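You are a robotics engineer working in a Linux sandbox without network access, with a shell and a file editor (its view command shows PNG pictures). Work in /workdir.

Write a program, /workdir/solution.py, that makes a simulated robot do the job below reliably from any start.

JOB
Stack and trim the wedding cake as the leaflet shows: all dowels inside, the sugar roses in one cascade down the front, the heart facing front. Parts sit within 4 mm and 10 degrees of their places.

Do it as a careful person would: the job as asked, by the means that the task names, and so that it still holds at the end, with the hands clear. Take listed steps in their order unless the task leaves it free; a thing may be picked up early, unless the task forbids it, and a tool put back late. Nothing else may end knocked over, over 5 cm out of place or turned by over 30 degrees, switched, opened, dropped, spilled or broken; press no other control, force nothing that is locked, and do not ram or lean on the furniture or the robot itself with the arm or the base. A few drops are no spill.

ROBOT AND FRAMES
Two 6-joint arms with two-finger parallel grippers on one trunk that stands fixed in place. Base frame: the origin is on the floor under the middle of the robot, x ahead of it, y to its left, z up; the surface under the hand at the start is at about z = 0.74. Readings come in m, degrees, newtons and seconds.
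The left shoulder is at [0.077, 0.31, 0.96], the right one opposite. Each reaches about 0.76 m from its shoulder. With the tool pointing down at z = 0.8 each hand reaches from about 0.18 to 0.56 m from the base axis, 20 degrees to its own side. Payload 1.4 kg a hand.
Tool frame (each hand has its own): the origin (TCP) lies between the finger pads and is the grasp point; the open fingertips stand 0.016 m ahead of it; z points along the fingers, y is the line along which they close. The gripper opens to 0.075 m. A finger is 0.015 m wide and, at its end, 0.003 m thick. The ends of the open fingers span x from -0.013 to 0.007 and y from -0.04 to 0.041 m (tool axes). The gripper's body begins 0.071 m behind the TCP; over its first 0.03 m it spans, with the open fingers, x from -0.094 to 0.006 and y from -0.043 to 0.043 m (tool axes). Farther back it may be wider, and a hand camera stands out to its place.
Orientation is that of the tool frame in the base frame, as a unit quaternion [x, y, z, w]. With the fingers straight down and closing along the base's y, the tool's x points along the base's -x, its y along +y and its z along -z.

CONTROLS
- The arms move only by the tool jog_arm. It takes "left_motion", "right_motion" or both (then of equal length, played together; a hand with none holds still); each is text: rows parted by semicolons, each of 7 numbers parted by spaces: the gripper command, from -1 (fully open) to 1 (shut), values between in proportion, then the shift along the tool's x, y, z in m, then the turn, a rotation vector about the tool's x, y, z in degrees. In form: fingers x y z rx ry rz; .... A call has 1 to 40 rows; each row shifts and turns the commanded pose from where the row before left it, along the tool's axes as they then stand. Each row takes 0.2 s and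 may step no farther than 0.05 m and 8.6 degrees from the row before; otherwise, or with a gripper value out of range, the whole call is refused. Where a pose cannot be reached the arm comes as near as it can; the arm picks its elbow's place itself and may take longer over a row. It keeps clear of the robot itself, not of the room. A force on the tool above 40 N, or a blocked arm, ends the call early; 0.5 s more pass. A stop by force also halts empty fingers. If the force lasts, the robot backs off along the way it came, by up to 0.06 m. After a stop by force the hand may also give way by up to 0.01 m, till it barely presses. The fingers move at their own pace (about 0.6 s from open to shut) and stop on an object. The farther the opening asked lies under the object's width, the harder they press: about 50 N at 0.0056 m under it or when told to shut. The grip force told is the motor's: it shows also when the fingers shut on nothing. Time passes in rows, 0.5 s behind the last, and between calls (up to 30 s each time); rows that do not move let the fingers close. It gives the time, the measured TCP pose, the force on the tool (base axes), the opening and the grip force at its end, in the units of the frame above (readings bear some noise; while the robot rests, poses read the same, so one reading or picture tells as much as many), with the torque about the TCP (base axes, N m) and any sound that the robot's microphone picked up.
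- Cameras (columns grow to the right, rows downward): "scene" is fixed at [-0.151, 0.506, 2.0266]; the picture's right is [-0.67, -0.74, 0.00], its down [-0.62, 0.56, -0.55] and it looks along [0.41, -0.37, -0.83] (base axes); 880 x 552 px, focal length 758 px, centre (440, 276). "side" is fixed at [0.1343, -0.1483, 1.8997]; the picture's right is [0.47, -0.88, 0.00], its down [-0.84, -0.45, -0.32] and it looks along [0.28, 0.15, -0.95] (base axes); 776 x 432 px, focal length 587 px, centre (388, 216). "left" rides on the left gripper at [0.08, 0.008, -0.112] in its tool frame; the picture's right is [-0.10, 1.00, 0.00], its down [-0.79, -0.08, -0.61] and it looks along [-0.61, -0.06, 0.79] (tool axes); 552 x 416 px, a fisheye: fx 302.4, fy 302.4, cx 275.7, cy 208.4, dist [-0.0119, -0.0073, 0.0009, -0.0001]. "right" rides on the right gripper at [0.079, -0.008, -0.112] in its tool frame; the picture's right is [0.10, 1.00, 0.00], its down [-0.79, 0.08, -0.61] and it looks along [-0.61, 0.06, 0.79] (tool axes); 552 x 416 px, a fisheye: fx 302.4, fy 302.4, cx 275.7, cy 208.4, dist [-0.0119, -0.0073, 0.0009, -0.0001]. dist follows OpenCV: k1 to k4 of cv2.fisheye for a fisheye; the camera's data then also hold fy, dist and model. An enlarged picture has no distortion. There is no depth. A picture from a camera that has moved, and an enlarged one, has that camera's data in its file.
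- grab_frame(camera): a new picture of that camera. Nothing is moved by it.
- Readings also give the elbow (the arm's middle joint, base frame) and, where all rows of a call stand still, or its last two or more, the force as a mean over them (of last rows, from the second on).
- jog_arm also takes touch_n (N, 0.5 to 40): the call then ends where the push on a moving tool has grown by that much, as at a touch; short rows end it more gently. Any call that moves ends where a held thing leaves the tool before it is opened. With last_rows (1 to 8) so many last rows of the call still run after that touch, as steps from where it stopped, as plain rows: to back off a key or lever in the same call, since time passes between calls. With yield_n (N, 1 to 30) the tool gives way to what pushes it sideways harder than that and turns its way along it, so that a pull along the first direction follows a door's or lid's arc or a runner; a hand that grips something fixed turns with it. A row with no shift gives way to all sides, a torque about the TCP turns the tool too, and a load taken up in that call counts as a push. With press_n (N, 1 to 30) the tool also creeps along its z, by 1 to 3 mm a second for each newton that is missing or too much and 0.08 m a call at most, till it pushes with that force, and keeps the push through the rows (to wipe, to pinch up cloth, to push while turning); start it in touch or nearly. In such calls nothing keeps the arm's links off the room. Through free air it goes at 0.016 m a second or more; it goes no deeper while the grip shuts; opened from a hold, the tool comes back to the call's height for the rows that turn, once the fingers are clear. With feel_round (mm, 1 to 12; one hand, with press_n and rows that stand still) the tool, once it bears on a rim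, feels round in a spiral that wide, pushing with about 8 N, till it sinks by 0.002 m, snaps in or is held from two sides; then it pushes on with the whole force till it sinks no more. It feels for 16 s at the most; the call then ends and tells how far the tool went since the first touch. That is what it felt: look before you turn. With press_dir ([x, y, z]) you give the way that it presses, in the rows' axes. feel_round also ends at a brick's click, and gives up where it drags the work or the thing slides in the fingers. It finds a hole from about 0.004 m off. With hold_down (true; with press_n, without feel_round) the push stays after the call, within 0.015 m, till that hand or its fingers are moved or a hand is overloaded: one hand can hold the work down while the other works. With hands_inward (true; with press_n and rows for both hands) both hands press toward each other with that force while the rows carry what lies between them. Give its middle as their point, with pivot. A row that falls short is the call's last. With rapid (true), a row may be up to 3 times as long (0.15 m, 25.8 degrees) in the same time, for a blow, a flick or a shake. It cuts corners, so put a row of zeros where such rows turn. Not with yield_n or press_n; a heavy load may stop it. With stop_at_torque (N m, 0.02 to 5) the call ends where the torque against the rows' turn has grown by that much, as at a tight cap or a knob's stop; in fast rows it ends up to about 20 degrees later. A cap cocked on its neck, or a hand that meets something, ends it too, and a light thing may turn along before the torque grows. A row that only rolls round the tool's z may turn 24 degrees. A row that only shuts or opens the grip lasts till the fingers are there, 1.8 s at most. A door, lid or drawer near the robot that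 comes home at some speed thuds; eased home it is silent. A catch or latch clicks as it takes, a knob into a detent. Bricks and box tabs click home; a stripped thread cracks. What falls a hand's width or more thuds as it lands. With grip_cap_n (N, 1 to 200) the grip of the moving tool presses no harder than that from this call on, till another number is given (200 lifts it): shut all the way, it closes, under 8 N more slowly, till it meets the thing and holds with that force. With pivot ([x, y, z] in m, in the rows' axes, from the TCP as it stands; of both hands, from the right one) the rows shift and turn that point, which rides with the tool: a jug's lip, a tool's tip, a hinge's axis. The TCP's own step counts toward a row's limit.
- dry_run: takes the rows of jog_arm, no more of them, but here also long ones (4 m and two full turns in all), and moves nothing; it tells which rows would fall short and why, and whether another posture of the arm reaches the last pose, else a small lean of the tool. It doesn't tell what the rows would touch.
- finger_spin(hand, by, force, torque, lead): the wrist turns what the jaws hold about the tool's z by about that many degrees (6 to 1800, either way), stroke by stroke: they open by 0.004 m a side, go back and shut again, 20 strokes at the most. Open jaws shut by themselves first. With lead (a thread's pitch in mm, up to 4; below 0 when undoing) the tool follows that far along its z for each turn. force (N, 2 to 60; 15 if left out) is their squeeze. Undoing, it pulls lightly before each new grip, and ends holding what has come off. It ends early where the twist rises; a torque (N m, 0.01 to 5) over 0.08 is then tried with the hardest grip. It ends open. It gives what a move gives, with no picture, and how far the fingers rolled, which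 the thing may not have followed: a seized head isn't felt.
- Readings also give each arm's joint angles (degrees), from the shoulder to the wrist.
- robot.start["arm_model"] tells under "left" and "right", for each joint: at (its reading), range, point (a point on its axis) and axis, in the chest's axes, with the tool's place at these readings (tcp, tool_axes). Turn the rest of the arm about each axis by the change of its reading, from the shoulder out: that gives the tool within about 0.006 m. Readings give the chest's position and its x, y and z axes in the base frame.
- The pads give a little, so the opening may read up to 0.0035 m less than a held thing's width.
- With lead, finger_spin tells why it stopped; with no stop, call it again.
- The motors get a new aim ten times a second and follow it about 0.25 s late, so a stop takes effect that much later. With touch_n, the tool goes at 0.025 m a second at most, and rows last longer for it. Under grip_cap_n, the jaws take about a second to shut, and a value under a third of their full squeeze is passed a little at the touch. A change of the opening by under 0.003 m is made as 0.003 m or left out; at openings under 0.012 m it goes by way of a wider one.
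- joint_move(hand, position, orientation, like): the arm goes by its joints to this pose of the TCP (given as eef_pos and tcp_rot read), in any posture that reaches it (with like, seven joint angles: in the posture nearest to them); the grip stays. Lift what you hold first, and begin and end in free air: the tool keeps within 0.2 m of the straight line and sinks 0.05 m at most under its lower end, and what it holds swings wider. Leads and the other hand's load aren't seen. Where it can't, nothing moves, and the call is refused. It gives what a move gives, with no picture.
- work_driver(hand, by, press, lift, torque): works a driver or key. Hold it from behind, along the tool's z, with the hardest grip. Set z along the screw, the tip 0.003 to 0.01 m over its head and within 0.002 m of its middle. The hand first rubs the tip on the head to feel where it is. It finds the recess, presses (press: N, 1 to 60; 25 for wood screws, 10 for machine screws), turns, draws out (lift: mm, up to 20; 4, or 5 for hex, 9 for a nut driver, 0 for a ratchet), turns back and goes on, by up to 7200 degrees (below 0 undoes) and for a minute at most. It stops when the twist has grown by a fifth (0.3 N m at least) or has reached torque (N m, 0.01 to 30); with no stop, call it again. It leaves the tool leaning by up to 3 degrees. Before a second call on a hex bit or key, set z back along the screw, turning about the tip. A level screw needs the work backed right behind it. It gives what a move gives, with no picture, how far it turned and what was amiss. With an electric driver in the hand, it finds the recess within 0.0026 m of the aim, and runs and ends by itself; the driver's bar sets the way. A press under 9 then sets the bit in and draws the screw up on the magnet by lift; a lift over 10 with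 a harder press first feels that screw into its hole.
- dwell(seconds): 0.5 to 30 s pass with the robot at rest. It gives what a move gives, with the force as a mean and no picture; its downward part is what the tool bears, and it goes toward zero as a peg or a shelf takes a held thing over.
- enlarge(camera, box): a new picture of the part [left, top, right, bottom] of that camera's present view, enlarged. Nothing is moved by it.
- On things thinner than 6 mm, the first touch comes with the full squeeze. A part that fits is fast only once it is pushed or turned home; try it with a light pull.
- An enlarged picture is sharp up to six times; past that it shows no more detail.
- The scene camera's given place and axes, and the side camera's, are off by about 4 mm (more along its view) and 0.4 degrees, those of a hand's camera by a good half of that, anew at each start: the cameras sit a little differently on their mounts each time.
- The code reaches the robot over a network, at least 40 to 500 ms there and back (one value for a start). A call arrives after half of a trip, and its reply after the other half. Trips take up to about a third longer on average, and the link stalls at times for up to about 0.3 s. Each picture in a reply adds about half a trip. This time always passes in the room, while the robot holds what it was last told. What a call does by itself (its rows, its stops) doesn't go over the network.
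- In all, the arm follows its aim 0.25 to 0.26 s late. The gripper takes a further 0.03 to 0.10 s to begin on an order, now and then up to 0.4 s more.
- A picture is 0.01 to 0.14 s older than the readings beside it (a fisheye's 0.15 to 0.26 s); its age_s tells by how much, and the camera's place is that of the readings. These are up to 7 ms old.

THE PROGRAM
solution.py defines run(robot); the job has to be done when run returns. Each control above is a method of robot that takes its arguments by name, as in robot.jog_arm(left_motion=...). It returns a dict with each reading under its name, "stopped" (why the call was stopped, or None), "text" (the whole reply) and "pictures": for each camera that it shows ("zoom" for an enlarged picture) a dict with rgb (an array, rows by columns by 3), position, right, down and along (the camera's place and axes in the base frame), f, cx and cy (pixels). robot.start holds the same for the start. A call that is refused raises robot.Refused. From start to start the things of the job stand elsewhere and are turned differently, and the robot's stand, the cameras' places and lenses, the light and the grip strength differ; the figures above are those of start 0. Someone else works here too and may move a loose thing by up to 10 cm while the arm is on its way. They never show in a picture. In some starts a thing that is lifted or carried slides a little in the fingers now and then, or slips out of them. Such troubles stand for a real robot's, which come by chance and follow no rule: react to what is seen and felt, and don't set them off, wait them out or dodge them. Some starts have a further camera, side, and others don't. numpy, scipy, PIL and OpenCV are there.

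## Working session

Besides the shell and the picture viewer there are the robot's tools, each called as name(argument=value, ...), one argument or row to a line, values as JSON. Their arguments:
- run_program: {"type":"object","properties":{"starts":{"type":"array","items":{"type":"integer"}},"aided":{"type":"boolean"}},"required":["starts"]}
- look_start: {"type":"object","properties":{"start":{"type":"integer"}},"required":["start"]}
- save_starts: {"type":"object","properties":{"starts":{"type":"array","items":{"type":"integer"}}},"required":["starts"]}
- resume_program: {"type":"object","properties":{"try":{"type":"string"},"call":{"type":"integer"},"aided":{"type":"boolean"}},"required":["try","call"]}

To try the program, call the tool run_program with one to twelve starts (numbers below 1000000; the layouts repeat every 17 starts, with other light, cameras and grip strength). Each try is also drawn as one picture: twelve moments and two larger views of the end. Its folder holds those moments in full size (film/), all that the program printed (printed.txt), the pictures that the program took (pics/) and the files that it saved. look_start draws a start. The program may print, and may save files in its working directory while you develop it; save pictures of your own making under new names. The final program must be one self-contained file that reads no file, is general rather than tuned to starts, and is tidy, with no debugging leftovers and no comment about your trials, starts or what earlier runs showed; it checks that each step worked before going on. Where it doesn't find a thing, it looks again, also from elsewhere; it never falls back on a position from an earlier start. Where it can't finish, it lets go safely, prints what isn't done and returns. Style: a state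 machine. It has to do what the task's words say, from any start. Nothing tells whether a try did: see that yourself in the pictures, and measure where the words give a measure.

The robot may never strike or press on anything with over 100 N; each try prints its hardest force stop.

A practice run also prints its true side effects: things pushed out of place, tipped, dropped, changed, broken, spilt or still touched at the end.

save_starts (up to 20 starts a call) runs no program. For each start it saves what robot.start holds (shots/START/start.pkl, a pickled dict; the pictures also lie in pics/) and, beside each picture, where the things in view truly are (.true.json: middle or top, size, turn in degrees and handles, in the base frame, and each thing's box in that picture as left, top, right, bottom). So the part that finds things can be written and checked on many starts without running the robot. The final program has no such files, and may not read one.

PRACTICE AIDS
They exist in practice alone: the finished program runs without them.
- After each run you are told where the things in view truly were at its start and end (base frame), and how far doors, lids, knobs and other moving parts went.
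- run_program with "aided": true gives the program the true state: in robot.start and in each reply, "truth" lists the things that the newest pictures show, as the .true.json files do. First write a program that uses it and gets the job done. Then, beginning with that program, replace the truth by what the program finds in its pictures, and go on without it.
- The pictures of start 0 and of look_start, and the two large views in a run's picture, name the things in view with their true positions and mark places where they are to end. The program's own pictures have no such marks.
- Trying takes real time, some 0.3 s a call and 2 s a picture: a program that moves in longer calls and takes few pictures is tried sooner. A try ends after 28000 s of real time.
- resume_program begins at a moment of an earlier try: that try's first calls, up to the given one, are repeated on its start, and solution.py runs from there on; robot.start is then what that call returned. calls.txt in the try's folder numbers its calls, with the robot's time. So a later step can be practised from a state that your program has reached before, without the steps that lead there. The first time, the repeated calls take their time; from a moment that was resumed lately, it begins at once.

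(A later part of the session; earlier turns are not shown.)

```bash
cd /workdir; cat src/d_things.py src/e_fit.py src/f_find.py
```

```text
# ----------------------------------------------------------------------------------------------
# The things of the job (sizes in millimetres)
# ----------------------------------------------------------------------------------------------
TABLE = 0.74


class Thing:
    """A shape and its believed place: an offset from its carrier (a thing or a hand), or from the base frame."""

    def __init__(self, name, model, rise=0.0, colour=None, footprint=None, period=360, holes=()):
        self.name, self.model = name, model
        self.rise = rise * MM          # height of its origin above its foot
        self.colour = colour
        self.footprint = footprint     # lower and upper rim of its main body
        self.period = period           # the turn after which it looks the same
        self.holes = list(holes)
        self.carrier, self.offset, self.parts = None, None, []

    @property
    def pose(self):
        return self.offset if self.carrier is None else self.carrier.pose @ self.offset

    @property
    def place(self):
        return self.pose[:3, 3]

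    def put(self, offset, carrier=None):
        if self.carrier is not None:
            self.carrier.parts.remove(self)
        if carrier is not None:
            carrier.parts.append(self)
        self.carrier, self.offset = carrier, offset
        return self

    @property
    def base(self):
        """The thing on the table that carries it."""
        return self.carrier.base if isinstance(self.carrier, Thing) else self

    def whole(self, weight=1.0):
        """Its model together with everything that it carries, whose edges get the given weight."""
        return sum((part.whole().moved(part.offset, weight) for part in self.parts), self.model)

    def placed(self):
        return self.whole().moved(self.pose)


def rims(holes, diameter, weight):
    return [(lathe([(diameter / 2, 0)], hole), weight) for hole in holes]


def make_tier(name, radius, height, peg, dowel_holes=(), rose_holes=()):
    """The origin is the middle of the top face; at yaw 0 the tier stands as the leaflet shows it."""
    rounded = [(radius - 2.8 + 2.8 * np.cos(a), 2.8 * np.sin(a) - 2.8) for a in np.radians([0, 45, 90])]
    solids = [Solid(lathe([(radius, 10 - height), *rounded], sides=48)),
              Solid(lathe([(radius + 0.3, -height), (radius + 0.3, 10 - height)], sides=48), 0.3),
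              Solid(boxed([(12, 12, 0), (12, 12, peg - 3), (8, 8, peg)]))]
    footprint = lathe([(radius, 15 - height)]), lathe([(radius, 0)])
    holes = [*dowel_holes, *rose_holes]
    tier = Thing(name, Model(solids, rims(dowel_holes, 13, 2) + rims(rose_holes, 6.5, 2)), height, "cream",
                 footprint, 360 if holes else 90, holes)
    tier.peg, tier.dowel_holes, tier.rose_holes = peg * MM, list(dowel_holes), list(rose_holes)
    return tier


def make_large_tier():
    tier = make_tier("large tier", 100, 80, 30, polar(46 * MM, [-45, 45, -135, 135]), polar(88 * MM, [124, 154, 184]))
    tier.model += Model([Solid(lathe([(118, -80), (118, -81)], sides=48), 0.5), Solid(lathe([(90, -81), (90, -110)]), 0)])
    tier.rise = 110 * MM
    return tier


def make_dowel(name, size):
    """The origin is the lower tip."""
    dowel = Thing(name, Model([Solid(lathe([(4.5, 0), (6, 2.1), (6, size - 2.1), (4.5, size)]))]))
    dowel.size = size * MM
    return dowel


def make_rose():
    """The origin is the tip of the stem."""
    rose = Thing("rose", Model([Solid(lathe([(1.75, 0), (2.75, 1.5), (2.75, 30)], sides=16)),
                                Solid(lathe([(11, 28), (13.5, 37), (7, 42)]), 0.3)]))
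    rose.size = 46 * MM
    return rose


def make_holder(name, depth, width, diameter, sunk, slots):
    """A wooden block whose origin is the middle of its top face; slots lists (x, y, part)."""
    body = boxed([(depth, width, -28), (depth, width, 0)])
    holes = [MM * np.array([x, y, 0.0]) for x, y, _ in slots]
    holder = Thing(name, Model([Solid(body)], [(body[4:], 0.5)] + rims(holes, diameter, 0.7)), 28, "wood", (body[:4], body[4:]))
    for hole, (_, _, part) in zip(holes, slots):
        part.put(pose(hole - sunk * MM * UP), holder)
    return holder


def make_heart():
    """The origin is the middle of its foot; at yaw 0 it faces front."""
    foot = boxed([(22, 22, 0), (22, 22, 30)])
    bead = lathe([(2.6 * np.cos(a), 2.6 * np.sin(a)) for a in np.radians([-70, -35, 0, 35, 70])], sides=8)
    bends = MM * np.array([(0, 0, 31.6), (0, 24.3, 55), (0, 27.6, 66), (0, 21.8, 74.4), (0, 13, 77.8), (0, 4, 73.9), (0, 0, 66.3)])
    wire = [Solid(np.vstack([bead + a * [1, side, 1], bead + b * [1, side, 1]]), 0.4)
            for side in (-1, 1) for a, b in zip(bends, bends[1:])]
    return Thing("heart", Model([Solid(foot), *wire], [(foot[4:], 0.5)]), 0, "gold", (foot[:4] + 0.004 * UP, foot[4:] - 0.004 * UP), 180)


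def make_leaflet():
    """The origin is the middle of its lower front edge."""
    sheet = MM * np.array([(x + thick, y, z) for x, z in ((0, 0), (152, 261)) for y in (-212.5, 212.5) for thick in (0, 2)])
    return Thing("leaflet", Model([Solid(sheet), Solid(np.vstack([sheet * [1, 0.97, 0.97] + [0.003, 0, 0], sheet * [1.2, 0.97, 0]]), 0)]))


class World:
    """Everything that is on the table."""

    def __init__(self):
        self.large = make_large_tier()
        self.medium = make_tier("medium tier", 70, 62, 30, polar(29 * MM, [0, -120, 120]), polar(58 * MM, [186, 230]))
        self.small = make_tier("small tier", 42.5, 56, 24)
        self.long_dowels = [make_dowel("long dowel", 76) for _ in range(4)]
        self.short_dowels = [make_dowel("short dowel", 58) for _ in range(3)]
        self.roses = [make_rose() for _ in range(5)]
        self.rack = make_holder("dowel rack", 90, 200, 13.6, 20,
                                [(25, y, dowel) for y, dowel in zip((-75, -25, 25, 75), self.long_dowels)]
                                + [(-25, y, dowel) for y, dowel in zip((-50, 0, 50), self.short_dowels)])
        self.block = make_holder("flower block", 95, 170, 7.6, 16,
                                 [(*at, rose) for at, rose in zip(((27, -60), (27, 0), (27, 60), (-27, -30), (-27, 30)), self.roses)])
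        self.heart, self.leaflet = make_heart(), make_leaflet()
        self.things = [self.large, self.leaflet, self.medium, self.small, self.rack, self.block, self.heart,
                       *self.long_dowels, *self.short_dowels, *self.roses]

    def standing(self, but=None):
        """The things that are known to stand on the table itself."""
        return [thing for thing in self.things if thing.carrier is None and thing.offset is not None and thing is not but]

    def obstacles(self, but=None):
        def shape(thing):
            parts = (shape(part) for part in thing.parts if part is not but)
            return sum(parts, thing.model.moved(thing.pose))
        return sum((shape(thing) for thing in self.standing(but)), Model())


# ----------------------------------------------------------------------------------------------
# Fitting a model to the edges in a picture
# ----------------------------------------------------------------------------------------------
def nearest_edges(view, points, directions, reach):
    """For each point: its pixel, the edge's normal, the way to the best edge across it, and that edge's strength."""
    pixels = view.project(points)
    tangent = unit(view.project(points + 1e-4 * directions) - pixels)
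    normal = tangent[:, ::-1] * [1, -1]
    steps = np.arange(-reach - 2, reach + 3)
    line = pixels[:, None] + steps[:, None] * normal[:, None]
    profile = sum(view.sample(view.colours, line + side * tangent[:, None]) for side in (-1.5, 0, 1.5)) / 3
    change = length(profile[:, 2:] - profile[:, :-2])
    before, here, after = change[:, :-2], change[:, 1:-1], change[:, 2:]
    strength = here / (profile[:, 2:-2].mean(-1) + 60)
    score = np.minimum(strength, 0.15 + 0.2 * strength) * np.exp(-(steps[2:-2] / reach) ** 2)
    score *= (here >= after) & (here > before)
    best = np.arange(len(points)), score.argmax(1)
    bend = np.minimum(before[best] - 2 * here[best] + after[best], -1e-9)
    offset = steps[2:-2][best[1]] + np.clip(0.5 * (before[best] - after[best]) / bend, -0.5, 0.5)
    usable = (score[best] > 0) & view.shows(pixels) & view.shows(pixels + offset[:, None] * normal)
    return pixels, normal, offset, usable * ramp(strength[best], 0.02, 0.08)


def fit(view, model, guess, spread, reach):
    """Moves the model from the guess till its edges lie on the picture's.

    spread: how far the guess may be off, as three shifts and three turns (base axes).
    reach: how far from the model's edges the picture is searched at first, in metres.
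    Returns the pose, and the share of the visible edges that the picture confirms.
    """
    placed, prior = guess, np.diag(np.asarray(spread, float) ** -2)
    scale = view.f / length(view.eye - guess[:3, 3])
    widest = np.clip(reach * scale, 3, 60)
    for window in [*np.geomspace(widest, 3, 1 + int(2.5 * np.log(widest / 3))).round().astype(int), 3]:
        local, directions, weights = model.edges(carry(inverse(placed), view.eye), 5 / scale)
        points = carry(placed, local)
        shown = view.shows(view.project(points)) if len(points) else np.zeros(0, bool)
        if shown.sum() < 10:
            return guess, 0.0
        points, directions, weights = points[shown], directions[shown] @ placed[:3, :3].T, weights[shown]
        pixels, normal, offset, strength = nearest_edges(view, points, directions, window)
        slide = np.stack([((view.project(points + 1e-5 * axis) - pixels) * normal).sum(1) for axis in np.eye(3)], 1) / 1e-5
        rates = np.hstack([slide, np.radians(np.cross(points - placed[:3, 3], slide))])
        gone = np.concatenate([placed[:3, 3] - guess[:3, 3], turn_of(placed[:3, :3] @ guess[:3, :3].T)])
        step = np.zeros(6)
        for width in np.geomspace(window, max(0.7, window / 5), 6):
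            trust = 0.25 * weights * strength / (width + (offset - rates @ step) ** 2 / width) ** 2
            step = np.linalg.solve(rates.T @ (rates * trust[:, None]) + prior, rates.T @ (trust * offset) - prior @ gone)
        placed = pose(placed[:3, 3] + step[:3], turned(step[3:]) @ placed[:3, :3])
    confirmed = (strength > 0.15) & (abs(offset - rates @ step) < max(1.0, 0.0003 * scale))
    return placed, weights @ confirmed / (weights.sum() + 3)


# ----------------------------------------------------------------------------------------------
# Finding a standing thing in a picture
# ----------------------------------------------------------------------------------------------
def likely_poses(view, thing, centre, span, count):
    """Poses on the table at which the thing's footprint is filled with its colour and the ground around it is not."""
    cell = 0.004
    steps = np.arange(-span, span, cell)
    ground = np.stack(np.meshgrid(centre[0] + steps, centre[1] + steps, [TABLE + thing.rise], indexing="ij"), -1)[:, :, 0]
    levels = [ground + rim[0, 2] * UP for rim in thing.footprint]
    shown = np.all([view.shows(view.project(level)) for level in levels], 0).astype(float)
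    filled = shown * np.min([view.likeness(thing.colour, level) for level in levels], 0)
    covered = (filled + shown * (1 - np.max([view.likeness("blue", level) for level in levels], 0))) / 2
    rim = thing.footprint[0]
    half = int(length(rim[:, :2]).max() / cell) + 6
    yaws = np.arange(0, 180, 10) if thing.holes == [] and thing.period == 360 else np.zeros(1)
    scores = []
    for yaw in yaws:
        inner = np.zeros((2 * half + 1,) * 2, np.uint8)
        corners = carry(upright((0, 0, 0), yaw), rim)[:, 1::-1] / cell + half
        cv2.fillPoly(inner, [corners.round().astype(np.int32)], 1)
        outer = cv2.dilate(inner, np.ones((9, 9))) - cv2.dilate(inner, np.ones((3, 3)))
        means = []
        for zone, image in ((inner, filled), (outer, covered)):
            total, area = (cv2.filter2D(layer, -1, zone.astype(float), borderType=cv2.BORDER_CONSTANT) for layer in (image, shown))
            means.append(total / np.maximum(area, 0.6 * zone.sum()))
        scores.append(means[0] - means[1])
    best, poses = np.max(scores, 0), []
    while len(poses) < count and best.max() > 0.25:
        at = np.unravel_index(best.argmax(), best.shape)
        poses.append(upright(ground[at], yaws[np.argmax([score[at] for score in scores])]))
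        best[length(ground - ground[at]) < 0.04] = 0
    return poses


def trial_turns(view, thing, placed):
    """The turns about its own axis that are worth trying for a thing whose outline fits."""
    if thing.holes:
        turns = np.arange(0, 360, 2.0)
        spots = np.array([carry(placed @ upright((0, 0, 0), turn), thing.holes) for turn in turns])
        bright = view.tones(view.project(spots))[0]
        darkness = (ramp(np.median(bright) - bright, 0.03, 0.35) * view.shows(view.project(spots))).sum(1)
        return [turns[np.argmax(darkness + 0.5 * (np.roll(darkness, 1) + np.roll(darkness, -1)))]]
    return (0, 180) if thing.period == 360 else range(0, thing.period, 30)


def best_pose(view, thing, guess, slack):
    """The pose near a guess that the picture confirms best, and how well.

    slack: how far the camera may be from where it is thought to be (metres, degrees).
    """
    model, spread = thing.whole(), (0.02, 0.02, slack[0], slack[1], slack[1], 10)
    if thing.colour == "cream":
        guess = fit(view, Model(model.solids), guess, spread, 0.015)[0]
    reach = 0.005 if thing.colour == "cream" else 0.012
    trials = [fit(view, model, guess @ upright((0, 0, 0), turn), spread, reach) for turn in trial_turns(view, thing, guess)]
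    return max(trials, key=lambda trial: trial[1])


def find_leaflet(view, leaflet, cake):
    """The leaflet stands behind the cake and faces the robot."""
    trials = [fit(view, leaflet.model, upright([cake[0] + back, cake[1] + aside, TABLE], yaw), (0.03, 0.03, 0.003, 0.3, 0.3, 10), 0.03)
              for back in (0.18, 0.22, 0.26) for aside in (-0.12, -0.06, 0, 0.06, 0.12) for yaw in (-8, 8)]
    return max(trials, key=lambda trial: trial[1])
```

```bash
cd /workdir; cat src/g_arm.py src/h_plan.py
```

```text
# ----------------------------------------------------------------------------------------------
# The arms: kinematics, the shape of the hand, cameras and motion
# ----------------------------------------------------------------------------------------------
SHOULDER_OUT, UPPER_ARM, FOREARM, WRIST = 0.02, 0.26404, 0.25225, 0.0738
WRIST_TO_TCP = np.array([0.044, 0.0, 0.1664])
JOINT_LOW = np.array([-145, -86, 8, -73, -86, -116])
JOINT_HIGH = np.array([145, 116, 159, 100, 86, 116])
WIDE_OPEN = 0.075


class Trouble(Exception):
    """A step did not work."""


def hand_pose(position, heading, lean):
    """Fingers that point down, leaning forward along the heading, and close along a level line."""
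    return upright(position, heading) @ pose(axes=turned([0, 180 - lean, 0]))


def heading_and_lean(tool):
    heading = np.degrees(np.arctan2(-tool[0, 1], tool[1, 1]))
    return heading, np.degrees(np.arctan2(tool[:3, 2] @ polar(1, heading), -tool[2, 2]))


def joints_of(root, tools):
    """Swing, lift, elbow bend, wrist pitch, wrist yaw and roll for one or many tool poses."""
    across, along = tools[..., :3, 0], tools[..., :3, 2]
    wrist = tools[..., :3, 3] - tools[..., :3, :3] @ WRIST_TO_TCP - root
    swing = np.arctan2(wrist[..., 1], wrist[..., 0])
    out = polar(1, np.degrees(swing))
    yaw = np.arcsin((along * np.cross(UP, out)).sum(-1))
    slope = np.arctan2((along * out).sum(-1), along[..., 2]) % (2 * np.pi)
    level = np.cos(slope)[..., None] * out - np.sin(slope)[..., None] * UP
    roll = np.arctan2((across * np.cross(along, level)).sum(-1), (across * level).sum(-1))
    ahead = length(wrist[..., :2]) - SHOULDER_OUT - WRIST * np.sin(slope)
    above = wrist[..., 2] - WRIST * np.cos(slope)
    bend = np.arccos(np.clip((ahead ** 2 + above ** 2 - UPPER_ARM ** 2 - FOREARM ** 2) / (2 * UPPER_ARM * FOREARM), -1, 1))
    lift = np.arctan2(ahead, above) - np.arctan2(FOREARM * np.sin(bend), UPPER_ARM + FOREARM * np.cos(bend))
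    return np.degrees(np.stack([swing, lift, bend, slope - lift - bend, yaw, roll], -1))


def tool_of(root, joints):
    swing, lift, bend, pitch, yaw, roll = joints
    tool = upright(root, swing) @ pose([SHOULDER_OUT, 0, 0])
    for angle, link in ((lift, UPPER_ARM), (bend, FOREARM), (pitch, WRIST)):
        tool = tool @ pose(axes=turned([0, angle, 0])) @ pose(link * UP)
    return tool @ pose(axes=turned([-yaw, 0, 0]) @ turned(roll * UP)) @ pose(WRIST_TO_TCP)


def between(start, end, shift, turn):
    """Poses from after the start up to the end, no farther apart than the given shift and turn."""
    way, twist = end[:3, 3] - start[:3, 3], turn_of(start[:3, :3].T @ end[:3, :3])
    count = int(max(length(way) / shift, length(twist) / turn)) + 1
    return [pose(start[:3, 3] + share * way, start[:3, :3] @ turned(share * twist)) for share in np.arange(1, count + 1) / count]


def gripper_model(opening):
    """The gripper as its own camera sees it."""
    tip = [(5.3, 0.2, 16), (5.3, 3.2, 16), (-6.7, 0.2, 16), (-6.7, 2, 16)]
    waist = [(6, 0.2, -10), (6, 7, -10), (-32, 1.5, -10), (-32, 5, -10)]
    root = [(6, 22.7, -48), (6, 1, -62), (6, 26.5, -62), (-90, 8, -62), (-90, 9, -62)]
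    fingers = [Solid((MM * np.array(piece) + [0, opening / 2, 0]) * [1, side, 1])
               for side in (-1, 1) for piece in (tip + waist, waist + root)]
    return Model([*fingers, Solid(boxed([(110, 110, -62), (110, 110, -100)]) - [0.044, 0, 0], 0)])


def gripper_balls(opening):
    """Balls (x, y, z, radius) that stand for the fingers, the gripper's body, its camera and the wrist."""
    finger = MM * np.array([(x, y, z, 0) for z, near, far, thick in
                            ((16, 6, -6, 3), (5, 6, -16, 5), (-8, 6, -27, 7), (-22, 6, -40, 12), (-36, 6, -53, 18), (-48, 6, -68, 24), (-58, 6, -93, 27))
                            for x, y in ((near, 0), (near, thick), (far, 0), (far, 2 + thick / 3))])
    body = [(x, y, -80, 18) for x in (-78, -44, -10) for y in (-32, 0, 32)]
    body += [(82, 0, -114, 28), (50, 0, -122, 15), (20, 0, -128, 15), (-44, 0, -120, 42), (-44, 0, -170, 48), (-44, 0, -220, 52)]
    return np.vstack([(finger + [0, opening / 2, 0, 0]) * [1, side, 1, 1] for side in (-1, 1)] + [MM * np.array(body)])


class Camera:
    """A camera that is fixed in the room."""

    pose = np.eye(4)
    slack = (0.004, 0.5)

    def __init__(self, robot, name):
        self.robot, self.name = robot, name
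        self.lens = View(robot.start["pictures"][name])

    def look(self, at=None, radius=None):
        """A new picture, enlarged around a point if one is given."""
        if at is None:
            view = View(self.robot.grab_frame(camera=self.name)["pictures"][self.name])
        else:
            local, size = carry(inverse(self.pose), at), self.lens.size
            half = np.clip(self.lens.f * radius / length(local - self.lens.eye), 40, size.min() / 2 - 1)
            middle = np.clip(self.lens.project(local), half, size - half)
            box = [int(edge) for edge in (*(middle - half), *(middle + half))]
            view = View(self.robot.enlarge(camera=self.name, box=box)["pictures"]["zoom"])
        view.eye, view.axes = self.lens.eye, self.lens.axes
        view.move(self.pose)
        return view


class Arm(Camera):
    """An arm with its gripper and camera.

    The readings are off by some degrees and millimetres. What the camera tells about that is kept
    as a correction, so that `pose` and all goals are true poses in the base frame.
    """

    slack = (0.015, 3.0)

    def __init__(self, robot, name):
        super().__init__(robot, name)
        self.root = np.add(robot.start["chest position"], [*robot.start["arm_model"][name]["point"][0][:2], 0])
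        self.shift, self.twist = np.zeros(3), np.eye(3)
        self.parts, self.grip = [], -1.0
        self.lead = np.outer([-1, 1], [0.25, 0.7, 0.45, 0.45, 0.4, 0.3])
        self.take(robot.start)
        self.command = self.reading
        self.lens.move(inverse(self.reading))

    def take(self, reply):
        axes = Rotation.from_quat(reply[self.name + "_tcp_rot"]).as_matrix()
        self.reading = pose(reply[self.name + "_eef_pos"], axes)
        self.opening = reply[self.name + "_grip_width"]

    @property
    def pose(self):
        return pose(self.reading[:3, 3] + self.shift, self.twist @ self.reading[:3, :3])

    def as_read(self, tool):
        return pose(tool[:3, 3] - self.shift, self.twist.T @ tool[:3, :3])

    def correct(self, matrix):
        true = matrix @ self.pose
        self.shift, self.twist = true[:3, 3] - self.reading[:3, 3], true[:3, :3] @ self.reading[:3, :3].T

    def calibrate(self):
        """Finds the camera's true place on the hand from the fingers in its picture."""
        view = self.look()
        view.move(inverse(self.pose))
        fingers, quality = fit(view, gripper_model(self.opening), np.eye(4), (0.002,) * 3 + (0.25,) * 3, 0.006)
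        if quality > 0.45:
            self.lens.move(inverse(fingers))
        return quality > 0.45

    def gripper(self):
        return gripper_model(self.opening).moved(self.pose)

    def jog(self, commands, **options):
        """Sends the commanded poses as rows. Returns why the call was stopped, if it was."""
        rows = []
        for command in commands:
            for step in between(self.command, command, 0.048, 8.3):
                change = inverse(self.command) @ step
                rows.append(" ".join(f"{value:.6f}" for value in (self.grip, *change[:3, 3], *turn_of(change[:3, :3]))))
                self.command = step
        for first in range(0, len(rows), 40):
            reply = self.robot.jog_arm(**{self.name + "_motion": "; ".join(rows[first:first + 40])}, **options)
            self.take(reply)
            if reply["stopped"] or "commanded pose is now" in reply["text"]:
                self.command = self.reading
                return reply["stopped"] or "fell short"
        return None

    def go(self, *goals, pace=0.03, free=True):
        """Moves in straight lines through the goals, by at most `pace` metres a row.

        Each joint trails its command by an angle that depends on the way it turns. The commands lead by
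        that angle, which is learnt from the moves that end in free air.
        """
        path = [self.reading]
        for goal in goals:
            path += between(path[-1], self.as_read(goal), pace, 200 * pace)
        angles = joints_of(self.root, np.array(path))
        lead = joints_of(self.root, self.command) - angles[0]
        commands, anchor, way = [], angles[0], np.zeros(6, int)
        for before, after in zip(angles, angles[1:]):
            turning = abs(after - anchor) > 0.05
            way, anchor = np.where(turning, np.sign(after - anchor), way).astype(int), np.where(turning, after, anchor)
            lead = np.where(turning, self.lead[(way + 1) // 2, range(6)], lead)
            commands += [after + lead] if commands else [before + lead, after + lead]
        stopped = self.jog([tool_of(self.root, np.clip(joints, JOINT_LOW, JOINT_HIGH)) for joints in commands + commands[-1:]])
        if free and not stopped:
            self.learn(way, angles[0])
        return stopped

    def learn(self, way, start):
        now = joints_of(self.root, self.reading)
        lead = joints_of(self.root, self.command) - now
        for joint in np.flatnonzero(way):
            side = (way[joint] + 1) // 2
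            error = lead[joint] - self.lead[side, joint]
            far = abs(now - start).max() > 4
            self.lead[side, joint] += 0.8 * error
            self.lead[1 - side, joint] += 0.4 * error * far
            other = self.lead[side, joint] - way[joint] * np.clip(self.lead[1, joint] - self.lead[0, joint], 0.3, 3.0)
            self.lead[1 - side, joint] = other

    def open(self, opening):
        self.grip = float(np.clip(1 - 2 * opening / WIDE_OPEN, -1, 1))
        self.jog([self.command])

    def close(self, force):
        self.grip = 1.0
        self.jog([self.command], grip_cap_n=force)

    def wait(self, seconds):
        self.take(self.robot.dwell(seconds=seconds))


# ----------------------------------------------------------------------------------------------
# Planning: how to hold a part, and which way to go
# ----------------------------------------------------------------------------------------------
def raised(tool, height):
    return pose(height * UP) @ tool


def gaps(obstacles, tools, balls):
    """For each tool pose, the least distance of the balls from the obstacles and the table."""
    centres = np.einsum("...ij,nj->...ni", tools[..., :3, :3], balls[:, :3]) + tools[..., None, :3, 3]
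    return (np.minimum(obstacles.clearance(centres), centres[..., 2] - TABLE) - balls[:, 3]).min(-1)


def strain(arm, tools):
    """A cost for each tool pose that grows as the joints near their limits; infinite beyond them."""
    joints = joints_of(arm.root, tools)
    room = np.minimum(joints - JOINT_LOW - [0, 0, 10, 0, 0, 0], JOINT_HIGH - joints).min(-1)
    return np.where(room > 3, 4 * ramp(room, 28, 0) ** 2 + (abs(joints[..., 5]) / 100) ** 2, np.inf)


def pose_costs(arm, obstacles, tools, opening):
    """Strain and nearness to the obstacles, for tool poses whose last axis runs along one short move."""
    cost = strain(arm, tools).max(-1)
    possible = np.isfinite(cost)
    gap = gaps(obstacles, tools[possible], gripper_balls(opening)).min(-1, initial=1)
    cost[possible] += np.where(gap > 0.002, 4 * ramp(gap, 0.016, 0) ** 2, np.inf)
    return cost


def within_reach(arm, tool):
    """The tool pose, drawn in toward the shoulder as far as the arm needs."""
    inward = unit((arm.root - tool[:3, 3]) * [1, 1, 0])
    options = np.array([pose(distance * inward) @ tool for distance in np.arange(0, 0.25, 0.01)])
    return options[np.argmax(joints_of(arm.root, options)[:, 2] > 38)]


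def plan_route(arm, goal, obstacles, lowest=0.0):
    """Via poses that bring the hand and what it holds to the goal with the most room for the least detour."""
    start = arm.pose
    balls = gripper_balls(arm.opening)
    for part in arm.parts:
        corners = np.vstack([solid.points[::1 + len(solid.points) // 24] for solid in part.whole().moved(part.offset).solids])
        balls = np.vstack([balls, np.c_[corners, np.zeros(len(corners))]])
    ends = gaps(obstacles, np.array([start, goal]), balls)
    angles = np.array([heading_and_lean(start), heading_and_lean(goal)])
    routes = [[goal]] if abs(angles[1, 0] - angles[0, 0]) < 90 and not lowest else []
    for height in max(start[2, 3], goal[2, 3], lowest) + np.array([0, 0.03, 0.06, 0.1, 0.14, 0.19, 0.25]):
        for bulge in (0, 0.08):
            vias = []
            for share in np.linspace(0, 1, 5):
                place = start[:3, 3] + share * (goal[:3, 3] - start[:3, 3])
                place = [place[0] - bulge * (0 < share < 1), place[1], height]
                vias.append(within_reach(arm, hand_pose(place, *(angles[0] + share * (angles[1] - angles[0])))))
            routes.append([*vias, goal])

    def cost(route):
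        path = np.array([step for a, b in zip([start, *route], route) for step in between(a, b, 0.015, 5)])
        away = [length(path[:, :3, 3] - end[:3, 3]) for end in (start, goal)]
        wanted = np.minimum(0.04, np.minimum(ends[0] + 0.4 * away[0], ends[1] + 0.4 * away[1]) - 0.002)
        joints = joints_of(arm.root, path)
        beyond = np.maximum(JOINT_LOW + 3 - joints, joints - JOINT_HIGH + 3).clip(0).max()
        lack = (wanted - gaps(obstacles, path, balls)).clip(0).max()
        return 60 * lack + 0.1 * beyond + length(np.diff(path[:, :3, 3], axis=0)).sum()

    return min(routes, key=cost)
```

```bash
cd /workdir; cat src/i_see.py src/j_work.py tools/dev.py tools/ov.py
```

```text
# ----------------------------------------------------------------------------------------------
# Keeping track of the things
# ----------------------------------------------------------------------------------------------
class Watch:
    """Updates the world, and the arms' corrections, from pictures."""

    def __init__(self, world, fixed, arms):
        self.world, self.fixed, self.arms = world, fixed, arms

    def screened(self, camera, view, thing):
        """The view without the parts in which the hand, its load or a nearer thing may hide the thing."""
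        distance = np.inf if thing.offset is None else length((thing.base.place - view.eye)[:2])
        models = [other.placed() for other in self.world.standing(thing.base)
                  if length((other.place - view.eye)[:2]) < distance and other is not self.world.leaflet]
        if camera in self.arms:
            models += [camera.gripper(), *(part.placed() for part in camera.parts)]
        return view.behind(models)

    def search(self, camera, view, thing, centre, span):
        """The thing's pose as this camera sees it, or None."""
        for guess in likely_poses(self.screened(camera, view, thing), thing, centre, span, 3):
            bulk = thing.whole().bulk()
            small = bulk * view.f / length(guess[:3, 3] - view.eye) < 70
            closer = camera.look(carry(guess, thing.model.solids[0].middle), 1.5 * bulk) if small else view
            placed, quality = best_pose(self.screened(camera, closer, thing), thing, guess, camera.slack)
            if quality > 0.68 and tilt_of(placed) < 3 * camera.slack[1] + 1:
                return placed
        return None

    def accept(self, camera, thing, placed):
        """Things stand upright on the table: any tilt or wrong height in what a hand's camera sees is the arm's."""
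        eye = carry(camera.pose, camera.lens.eye)
        axis = np.cross(placed[:3, 2], UP)
        level = pose(eye) @ pose(axes=turned(unit(axis) * tilt_of(placed))) @ pose(-eye)
        level = raised(level, TABLE + thing.rise - (level @ placed)[2, 3])
        seen = level @ placed
        if camera in self.arms:
            camera.correct(level)
        if thing.offset is not None:
            turn = yaw_of(seen) - yaw_of(thing.pose)
            seen = seen @ upright((0, 0, 0), wrap(turn, thing.period) - turn)
            usual = length(seen[:3, 3] - thing.place) < 0.035 and abs(wrap(turn)) < 8
            if thing is self.world.large and camera in self.arms and usual:
                camera.correct(thing.pose @ inverse(seen))
                return
        thing.put(upright(seen[:3, 3], yaw_of(seen)))

    def survey(self, things):
        """Looks for the things with every camera. Returns those that none of them finds."""
        missing = list(things)
        for thing in missing:
            thing.put(None)
        for camera in [*self.fixed, *self.arms]:
            view = camera.look() if missing else None
            for thing in list(missing):
                placed = self.search(camera, view, thing, (0.5, 0.0), 0.68)
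                if placed is not None:
                    before = camera.pose
                    self.accept(camera, thing, placed)
                    view.move(camera.pose @ inverse(before))
                    missing.remove(thing)
        return missing

    def place_leaflet(self):
        """Where no camera shows the leaflet, it counts as standing close behind the cake."""
        cake = self.world.large.place
        placed, quality = max((find_leaflet(camera.look(), self.world.leaflet, cake) for camera in self.fixed), key=lambda trial: trial[1])
        self.world.leaflet.put(placed if quality > 0.75 else upright([cake[0] + 0.18, cake[1], TABLE]))

    def locate(self, arm, thing):
        """Looks for a standing thing from where the hand is. Returns whether it was found."""
        view = arm.look()
        placed, quality = fit(self.screened(arm, view, thing), thing.whole(), thing.pose, (0.012,) * 3 + (3,) * 3, 0.012)
        if quality < 0.75:
            placed = self.search(arm, view, thing, thing.place, 0.16)
        if placed is not None:
            self.accept(arm, thing, placed)
        return placed is not None

    def register(self, arm, thing, at=None, radius=None):
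        """Corrects the arm's pose by a thing that it has located before. Returns the view, or None if the thing isn't there."""
        view = arm.look(at, radius)
        spread = (0.004,) * 3 + (1.0,) * 3 if at is None else (0.002,) * 3 + (0.3,) * 3
        placed, quality = fit(self.screened(arm, view, thing), thing.whole(), thing.pose, spread, 0.005)
        if quality < 0.5:
            return None
        correction = thing.pose @ inverse(placed)
        arm.correct(correction)
        view.move(correction)
        return view

    @staticmethod
    def see_held(arm, view, part, reach=0.003):
        """Updates how the part sits in the fingers. Returns how well the picture confirms that."""
        view = view.behind([arm.gripper()], 0.0005)
        view.move(inverse(arm.pose))
        spread = np.array([0.0015, 0.0005, 0.0015, 1, 3, 1]) * reach / 0.003
        change, quality = fit(view, part.model.moved(part.offset), np.eye(4), spread, reach)
        if quality > 0.5:
            part.put(change @ part.offset, arm)
        return quality


# ----------------------------------------------------------------------------------------------
# The work
# ----------------------------------------------------------------------------------------------
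class Job:
    def __init__(self, robot):
        self.world = World()
        self.arms = [Arm(robot, "left"), Arm(robot, "right")]
        fixed = [Camera(robot, name) for name in ("scene", "side") if name in robot.start["pictures"]]
        self.watch = Watch(self.world, fixed, self.arms)

    def travel(self, arm, goal, pace=0.035, lowest=0.0):
        arm.go(*plan_route(arm, goal, self.world.obstacles(), lowest), pace=pace)

    def rest(self, arm, lowest=0.0):
        side = np.sign(arm.root[1])
        self.travel(arm, hand_pose([0.27, 0.44 * side, 1.04], -25 * side, 15), lowest=lowest)

    def survey(self):
        world = self.world
        for arm in self.arms:
            arm.calibrate()
        missing = self.watch.survey([world.large, world.medium, world.small, world.rack, world.block, world.heart])
        for arm in self.arms:
            self.rest(arm, 1.02)
        missing = self.watch.survey(missing)
        self.watch.place_leaflet()
        note('missing', [m.name for m in missing], world.leaflet.place * 1000)

    def plan(self, part, goal, grasp_at, opening, leans, best_lean, sunk):
        headings = np.arange(-180, 180, 10)
        grasps = np.array([[hand_pose(grasp_at, heading, lean) for heading in headings] for lean in leans])
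        obstacles = self.world.obstacles(part)
        options = []
        for arm in self.arms:
            pick = pose_costs(arm, obstacles, np.stack([raised(part.pose @ grasps, h) for h in (0, 0.035)], -3), opening)
            tools = np.stack([raised(goal @ grasps, h) for h in (-sunk, 0, 0.015)], -3)
            place = pose_costs(arm, obstacles, tools, opening - 0.012)
            eyes = tools[:, :, 1, :3, :3] @ arm.lens.eye + tools[:, :, 1, :3, 3]
            sight = goal[:3, 3] + unit(eyes - goal[:3, 3])[..., None, :] * np.arange(0.018, 0.09, 0.005)[:, None]
            place = place + 3 * ramp(obstacles.clearance(sight).min(-1), 0.007, 0)
            total = pick.min(1) + place.min(1) + ((leans - best_lean) / 15) ** 2
            k = total.argmin()
            options.append((total[k], arm, grasps[k, pick[k].argmin()], headings[place[k].argmin()] - headings[pick[k].argmin()]))
        cost, arm, grasp, spin = min(options, key=lambda option: option[0])
        note('plan', part.name, arm.name, cost, np.array(heading_and_lean(part.pose @ grasp)), np.array(heading_and_lean(goal @ upright((0, 0, 0), spin) @ grasp)))
        return arm, grasp, spin

    def fetch(self, arm, part, grasp, opening, force):
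        holder = part.base
        self.travel(arm, within_reach(arm, raised(part.pose @ grasp, 0.06)))
        if not self.watch.locate(arm, holder):
            raise Trouble("lost")
        arm.open(opening)
        arm.go(raised(part.pose @ grasp, 0.03))
        self.watch.register(arm, holder)
        for _ in range(5):
            arm.go(part.pose @ grasp, pace=0.012)
            self.watch.register(arm, holder)
            miss = (inverse(part.pose @ grasp) @ arm.pose)[:3, 3]
            note('grasp miss', miss * 1000)
            if np.all(abs(miss) < [0.002, 0.001, 0.002]):
                break
        arm.close(force)
        offset = inverse(arm.pose) @ part.pose
        offset[1, 3] -= (offset @ grasp)[1, 3]
        part.put(offset, arm)
        arm.go(raised(arm.pose, 0.035), pace=0.01, free=False)
        self.watch.see_held(arm, arm.look(carry(part.pose, part.size / 2 * UP), part.size * 0.6), part, 0.005)

    def insert(self, arm, part, tier, hole, spin, depth):
        def tool(height):
            return tier.pose @ upright(hole + height * UP, spin) @ inverse(part.offset)

        def look():
            view = self.watch.register(arm, tier, carry(part.pose, part.size * 0.3 * UP), part.size * 0.7)
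            self.watch.see_held(arm, view, part)
            seat = inverse(tier.pose) @ part.pose
            note('tip', (seat[:3, 3] - hole) * 1000, 'tilt %.1f' % tilt_of(seat))
            return seat[:3, 3] - hole

        self.travel(arm, within_reach(arm, tool(0.04)))
        if not self.watch.locate(arm, tier.base):
            raise Trouble("lost")
        arm.go(tool(0.015), pace=0.015)
        self.watch.register(arm, tier.base)
        for attempt in range(4):
            miss = look()
            for _ in range(8):
                arm.go(tool(0.003), pace=0.006)
                miss = look()
                if length(miss[:2]) < 0.0007 and miss[2] < 0.005:
                    break
            arm.go(tool(-0.006), pace=0.003, free=False)
            view = self.watch.register(arm, tier, carry(part.pose, part.size * 0.3 * UP), part.size * 0.7)
            seat = inverse(tier.pose) @ part.pose
            note('down', (seat[:3, 3] - hole) * 1000)
            if seat[2, 3] < -0.0025:
                break
            arm.go(tool(0.004), pace=0.006, free=False)
        else:
            raise Trouble("no way in")
        arm.go(tool(-depth), pace=0.005, free=False)
        self.watch.register(arm, tier, carry(tier.pose, hole), 0.05)
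        note('deep', ((inverse(tier.pose) @ part.pose)[:3, 3] - hole) * 1000)
        arm.open(arm.opening + 0.008)
        part.put(upright(hole - (part.size + 0.001) * UP, spin), tier)
        arm.go(within_reach(arm, raised(arm.pose, 0.04)), pace=0.015)
        self.watch.register(arm, tier, carry(tier.pose, hole), 0.05)


def run(robot):
    job = Job(robot)
    job.survey()
    world = job.world
    for dowel, hole in zip(world.long_dowels, world.large.dowel_holes):
        arm, grasp, spin = job.plan(dowel, world.large.pose @ pose(hole), [0, 0, dowel.size - 0.008], 0.032, np.arange(20, 56, 5), 35, 0.03)
        spin += yaw_of(np.eye(4))
        job.fetch(arm, dowel, grasp, 0.032, 25)
        job.insert(arm, dowel, world.large, hole, spin, 0.03)
# ---- development logging (not part of the final program)
import os, pickle, time as _time
np.set_printoptions(precision=1, suppress=True, linewidth=220)
_LOG=open('log.txt','w'); _ST={'t':0,'n':0,'pic':0,'robot':None}; _MOVES=[]
def note(*a): print('[%3d %5.0f]'%(_ST['n'],_ST['t']),*a,file=_LOG,flush=True)
class _Robot:
    def __init__(s,r): s._r=r; s.start=r.start; s.Refused=r.Refused
    def __getattr__(s,k):
        f=getattr(s._r,k)
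        def g(**kw):
            o=f(**kw); _ST['n']+=1; _ST['t']=o.get('time',_ST['t'])
            if o.get('stopped'): note('STOP',o['stopped'][:110])
            for w in ('thud','click','crack'):
                if w in o.get('text',''): note('SOUND',[l for l in o['text'].split('\n') if w in l])
            if 'truth' in o: _ST['truth']=o['truth']
            if k in('jog_arm','dwell'): _ST['last']=o
            return o
        return g
_fit=fit; _FITS={}
def fit(view,model,guess,spread,reach):
    T,q=_fit(view,model,guess,spread,reach)
    eye=carry(inverse(T),view.eye); X=model.edges(eye,5*length(eye)/view.f)[0]
    if len(X):
        u=view.project(carry(T,X)); _FITS.setdefault(_ST['n'],[]).append((q,u[view.shows(u)].astype(np.float16)))
    _ST['fit']=(q,(T[:3,3]-guess[:3,3])*1000,turn_of(T[:3,:3]@guess[:3,:3].T)); return T,q
def _wrap(cls,name,fmt,static=False):
    f=getattr(cls,name)
    def g(*a,**k):
        r=f(*a,**k); m=fmt(r,*a,**k)
        if m is not None: note(name,*m)
        return r
    setattr(cls,name,staticmethod(g) if static else g)
_F=lambda:('q %.2f'%_ST['fit'][0],_ST['fit'][1],_ST['fit'][2])
_wrap(Watch,'locate',lambda r,s,a,t:(a.name,t.name,r,*_F(),'at',t.place*1000,'%.1f'%yaw_of(t.pose),'corr',a.shift*1000,turn_of(a.twist)))
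_wrap(Watch,'search',lambda r,s,c,v,t,*a:(c.name,t.name,None if r is None else (r[:3,3]*1000,round(yaw_of(r))),'q %.2f'%_ST.get('fit',[0])[0]))
_wrap(Watch,'register',lambda r,s,a,t,at=None,*k:(a.name,t.name,'wide' if at is None else 'zoom','FAIL' if r is None else '',*_F()))
_wrap(Watch,'see_held',lambda r,a,v,p,*k,**kw:(p.name,*_F()),True)
_wrap(Arm,'close',lambda r,a,f:(a.name,'w %.1f'%(a.opening*1000),_ST['last'][a.name+'_finger_force']))
_go=Arm.go
def _g(a,*goals,**k):
    q0=joints_of(a.root,a.reading); r=_go(a,*goals,**k); e=inverse(goals[-1])@a.pose
    _MOVES.append((a.name,_ST['n'],q0,joints_of(a.root,a.as_read(goals[-1])),joints_of(a.root,a.command),joints_of(a.root,a.reading),[p.name for p in a.parts],k.get('free',True),r))
    note('  go',a.name,len(goals),goals[-1][:3,3]*1000,np.array(heading_and_lean(goals[-1])),'err',(a.pose[:3,3]-goals[-1][:3,3])*1000,'%.1f'%length(turn_of(e[:3,:3])),'w %.1f'%(a.opening*1000),*(['F',np.array(_ST['last'][a.name+'_force'])] if not k.get('free',True) else [])); return r
Arm.go=_g
_run=run
def run(robot):
    t0=_time.process_time()
    try: _run(_Robot(robot))
    finally:
        note('cpu %.0f'%(_time.process_time()-t0)); pickle.dump(_FITS,open('fits.pkl','wb')); pickle.dump(_MOVES,open('moves.pkl','wb'))
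"""ov.py run out cols size n1 n2 ... : pictures with the fitted edges drawn"""
import sys,pickle,glob,cv2,numpy as np
sys.path.insert(0,'/workdir/tools'); from mont import mont
run=glob.glob('/workdir/runs/'+sys.argv[1])[0]; F=pickle.load(open(run+'/fits.pkl','rb')); ims=[]; S=int(sys.argv[3])
ns=[]
for a in sys.argv[4:]:
    if '-' in a: ns+=range(int(a.split('-')[0]),int(a.split('-')[1])+1)
    else: ns.append(int(a))
for n in ns:
    for f in glob.glob(run+'/pics/%03d_*.png'%n):
        im=cv2.imread(f); k=S/im.shape[1]; im=cv2.resize(im,None,fx=k,fy=k,interpolation=cv2.INTER_AREA if k<1 else cv2.INTER_CUBIC); L=F.get(n,[])
        if len(L)>3: L=[max(L,key=lambda x:x[0])]
        for (q,u),c in zip(L,[(0,0,255),(0,200,0),(255,0,255)]):
            for p in u.astype(float): cv2.circle(im,tuple(np.round(((p+.5)*k-.5)*16).astype(int)),11,c,-1,cv2.LINE_AA,4)
        cv2.putText(im,'%d '%n+' '.join('%.2f'%q for q,_ in L),(4,14),0,0.5,(0,255,255),1); ims.append(im)
cv2.imwrite('/workdir/my/m1.png',mont(ims,int(sys.argv[2])))
```

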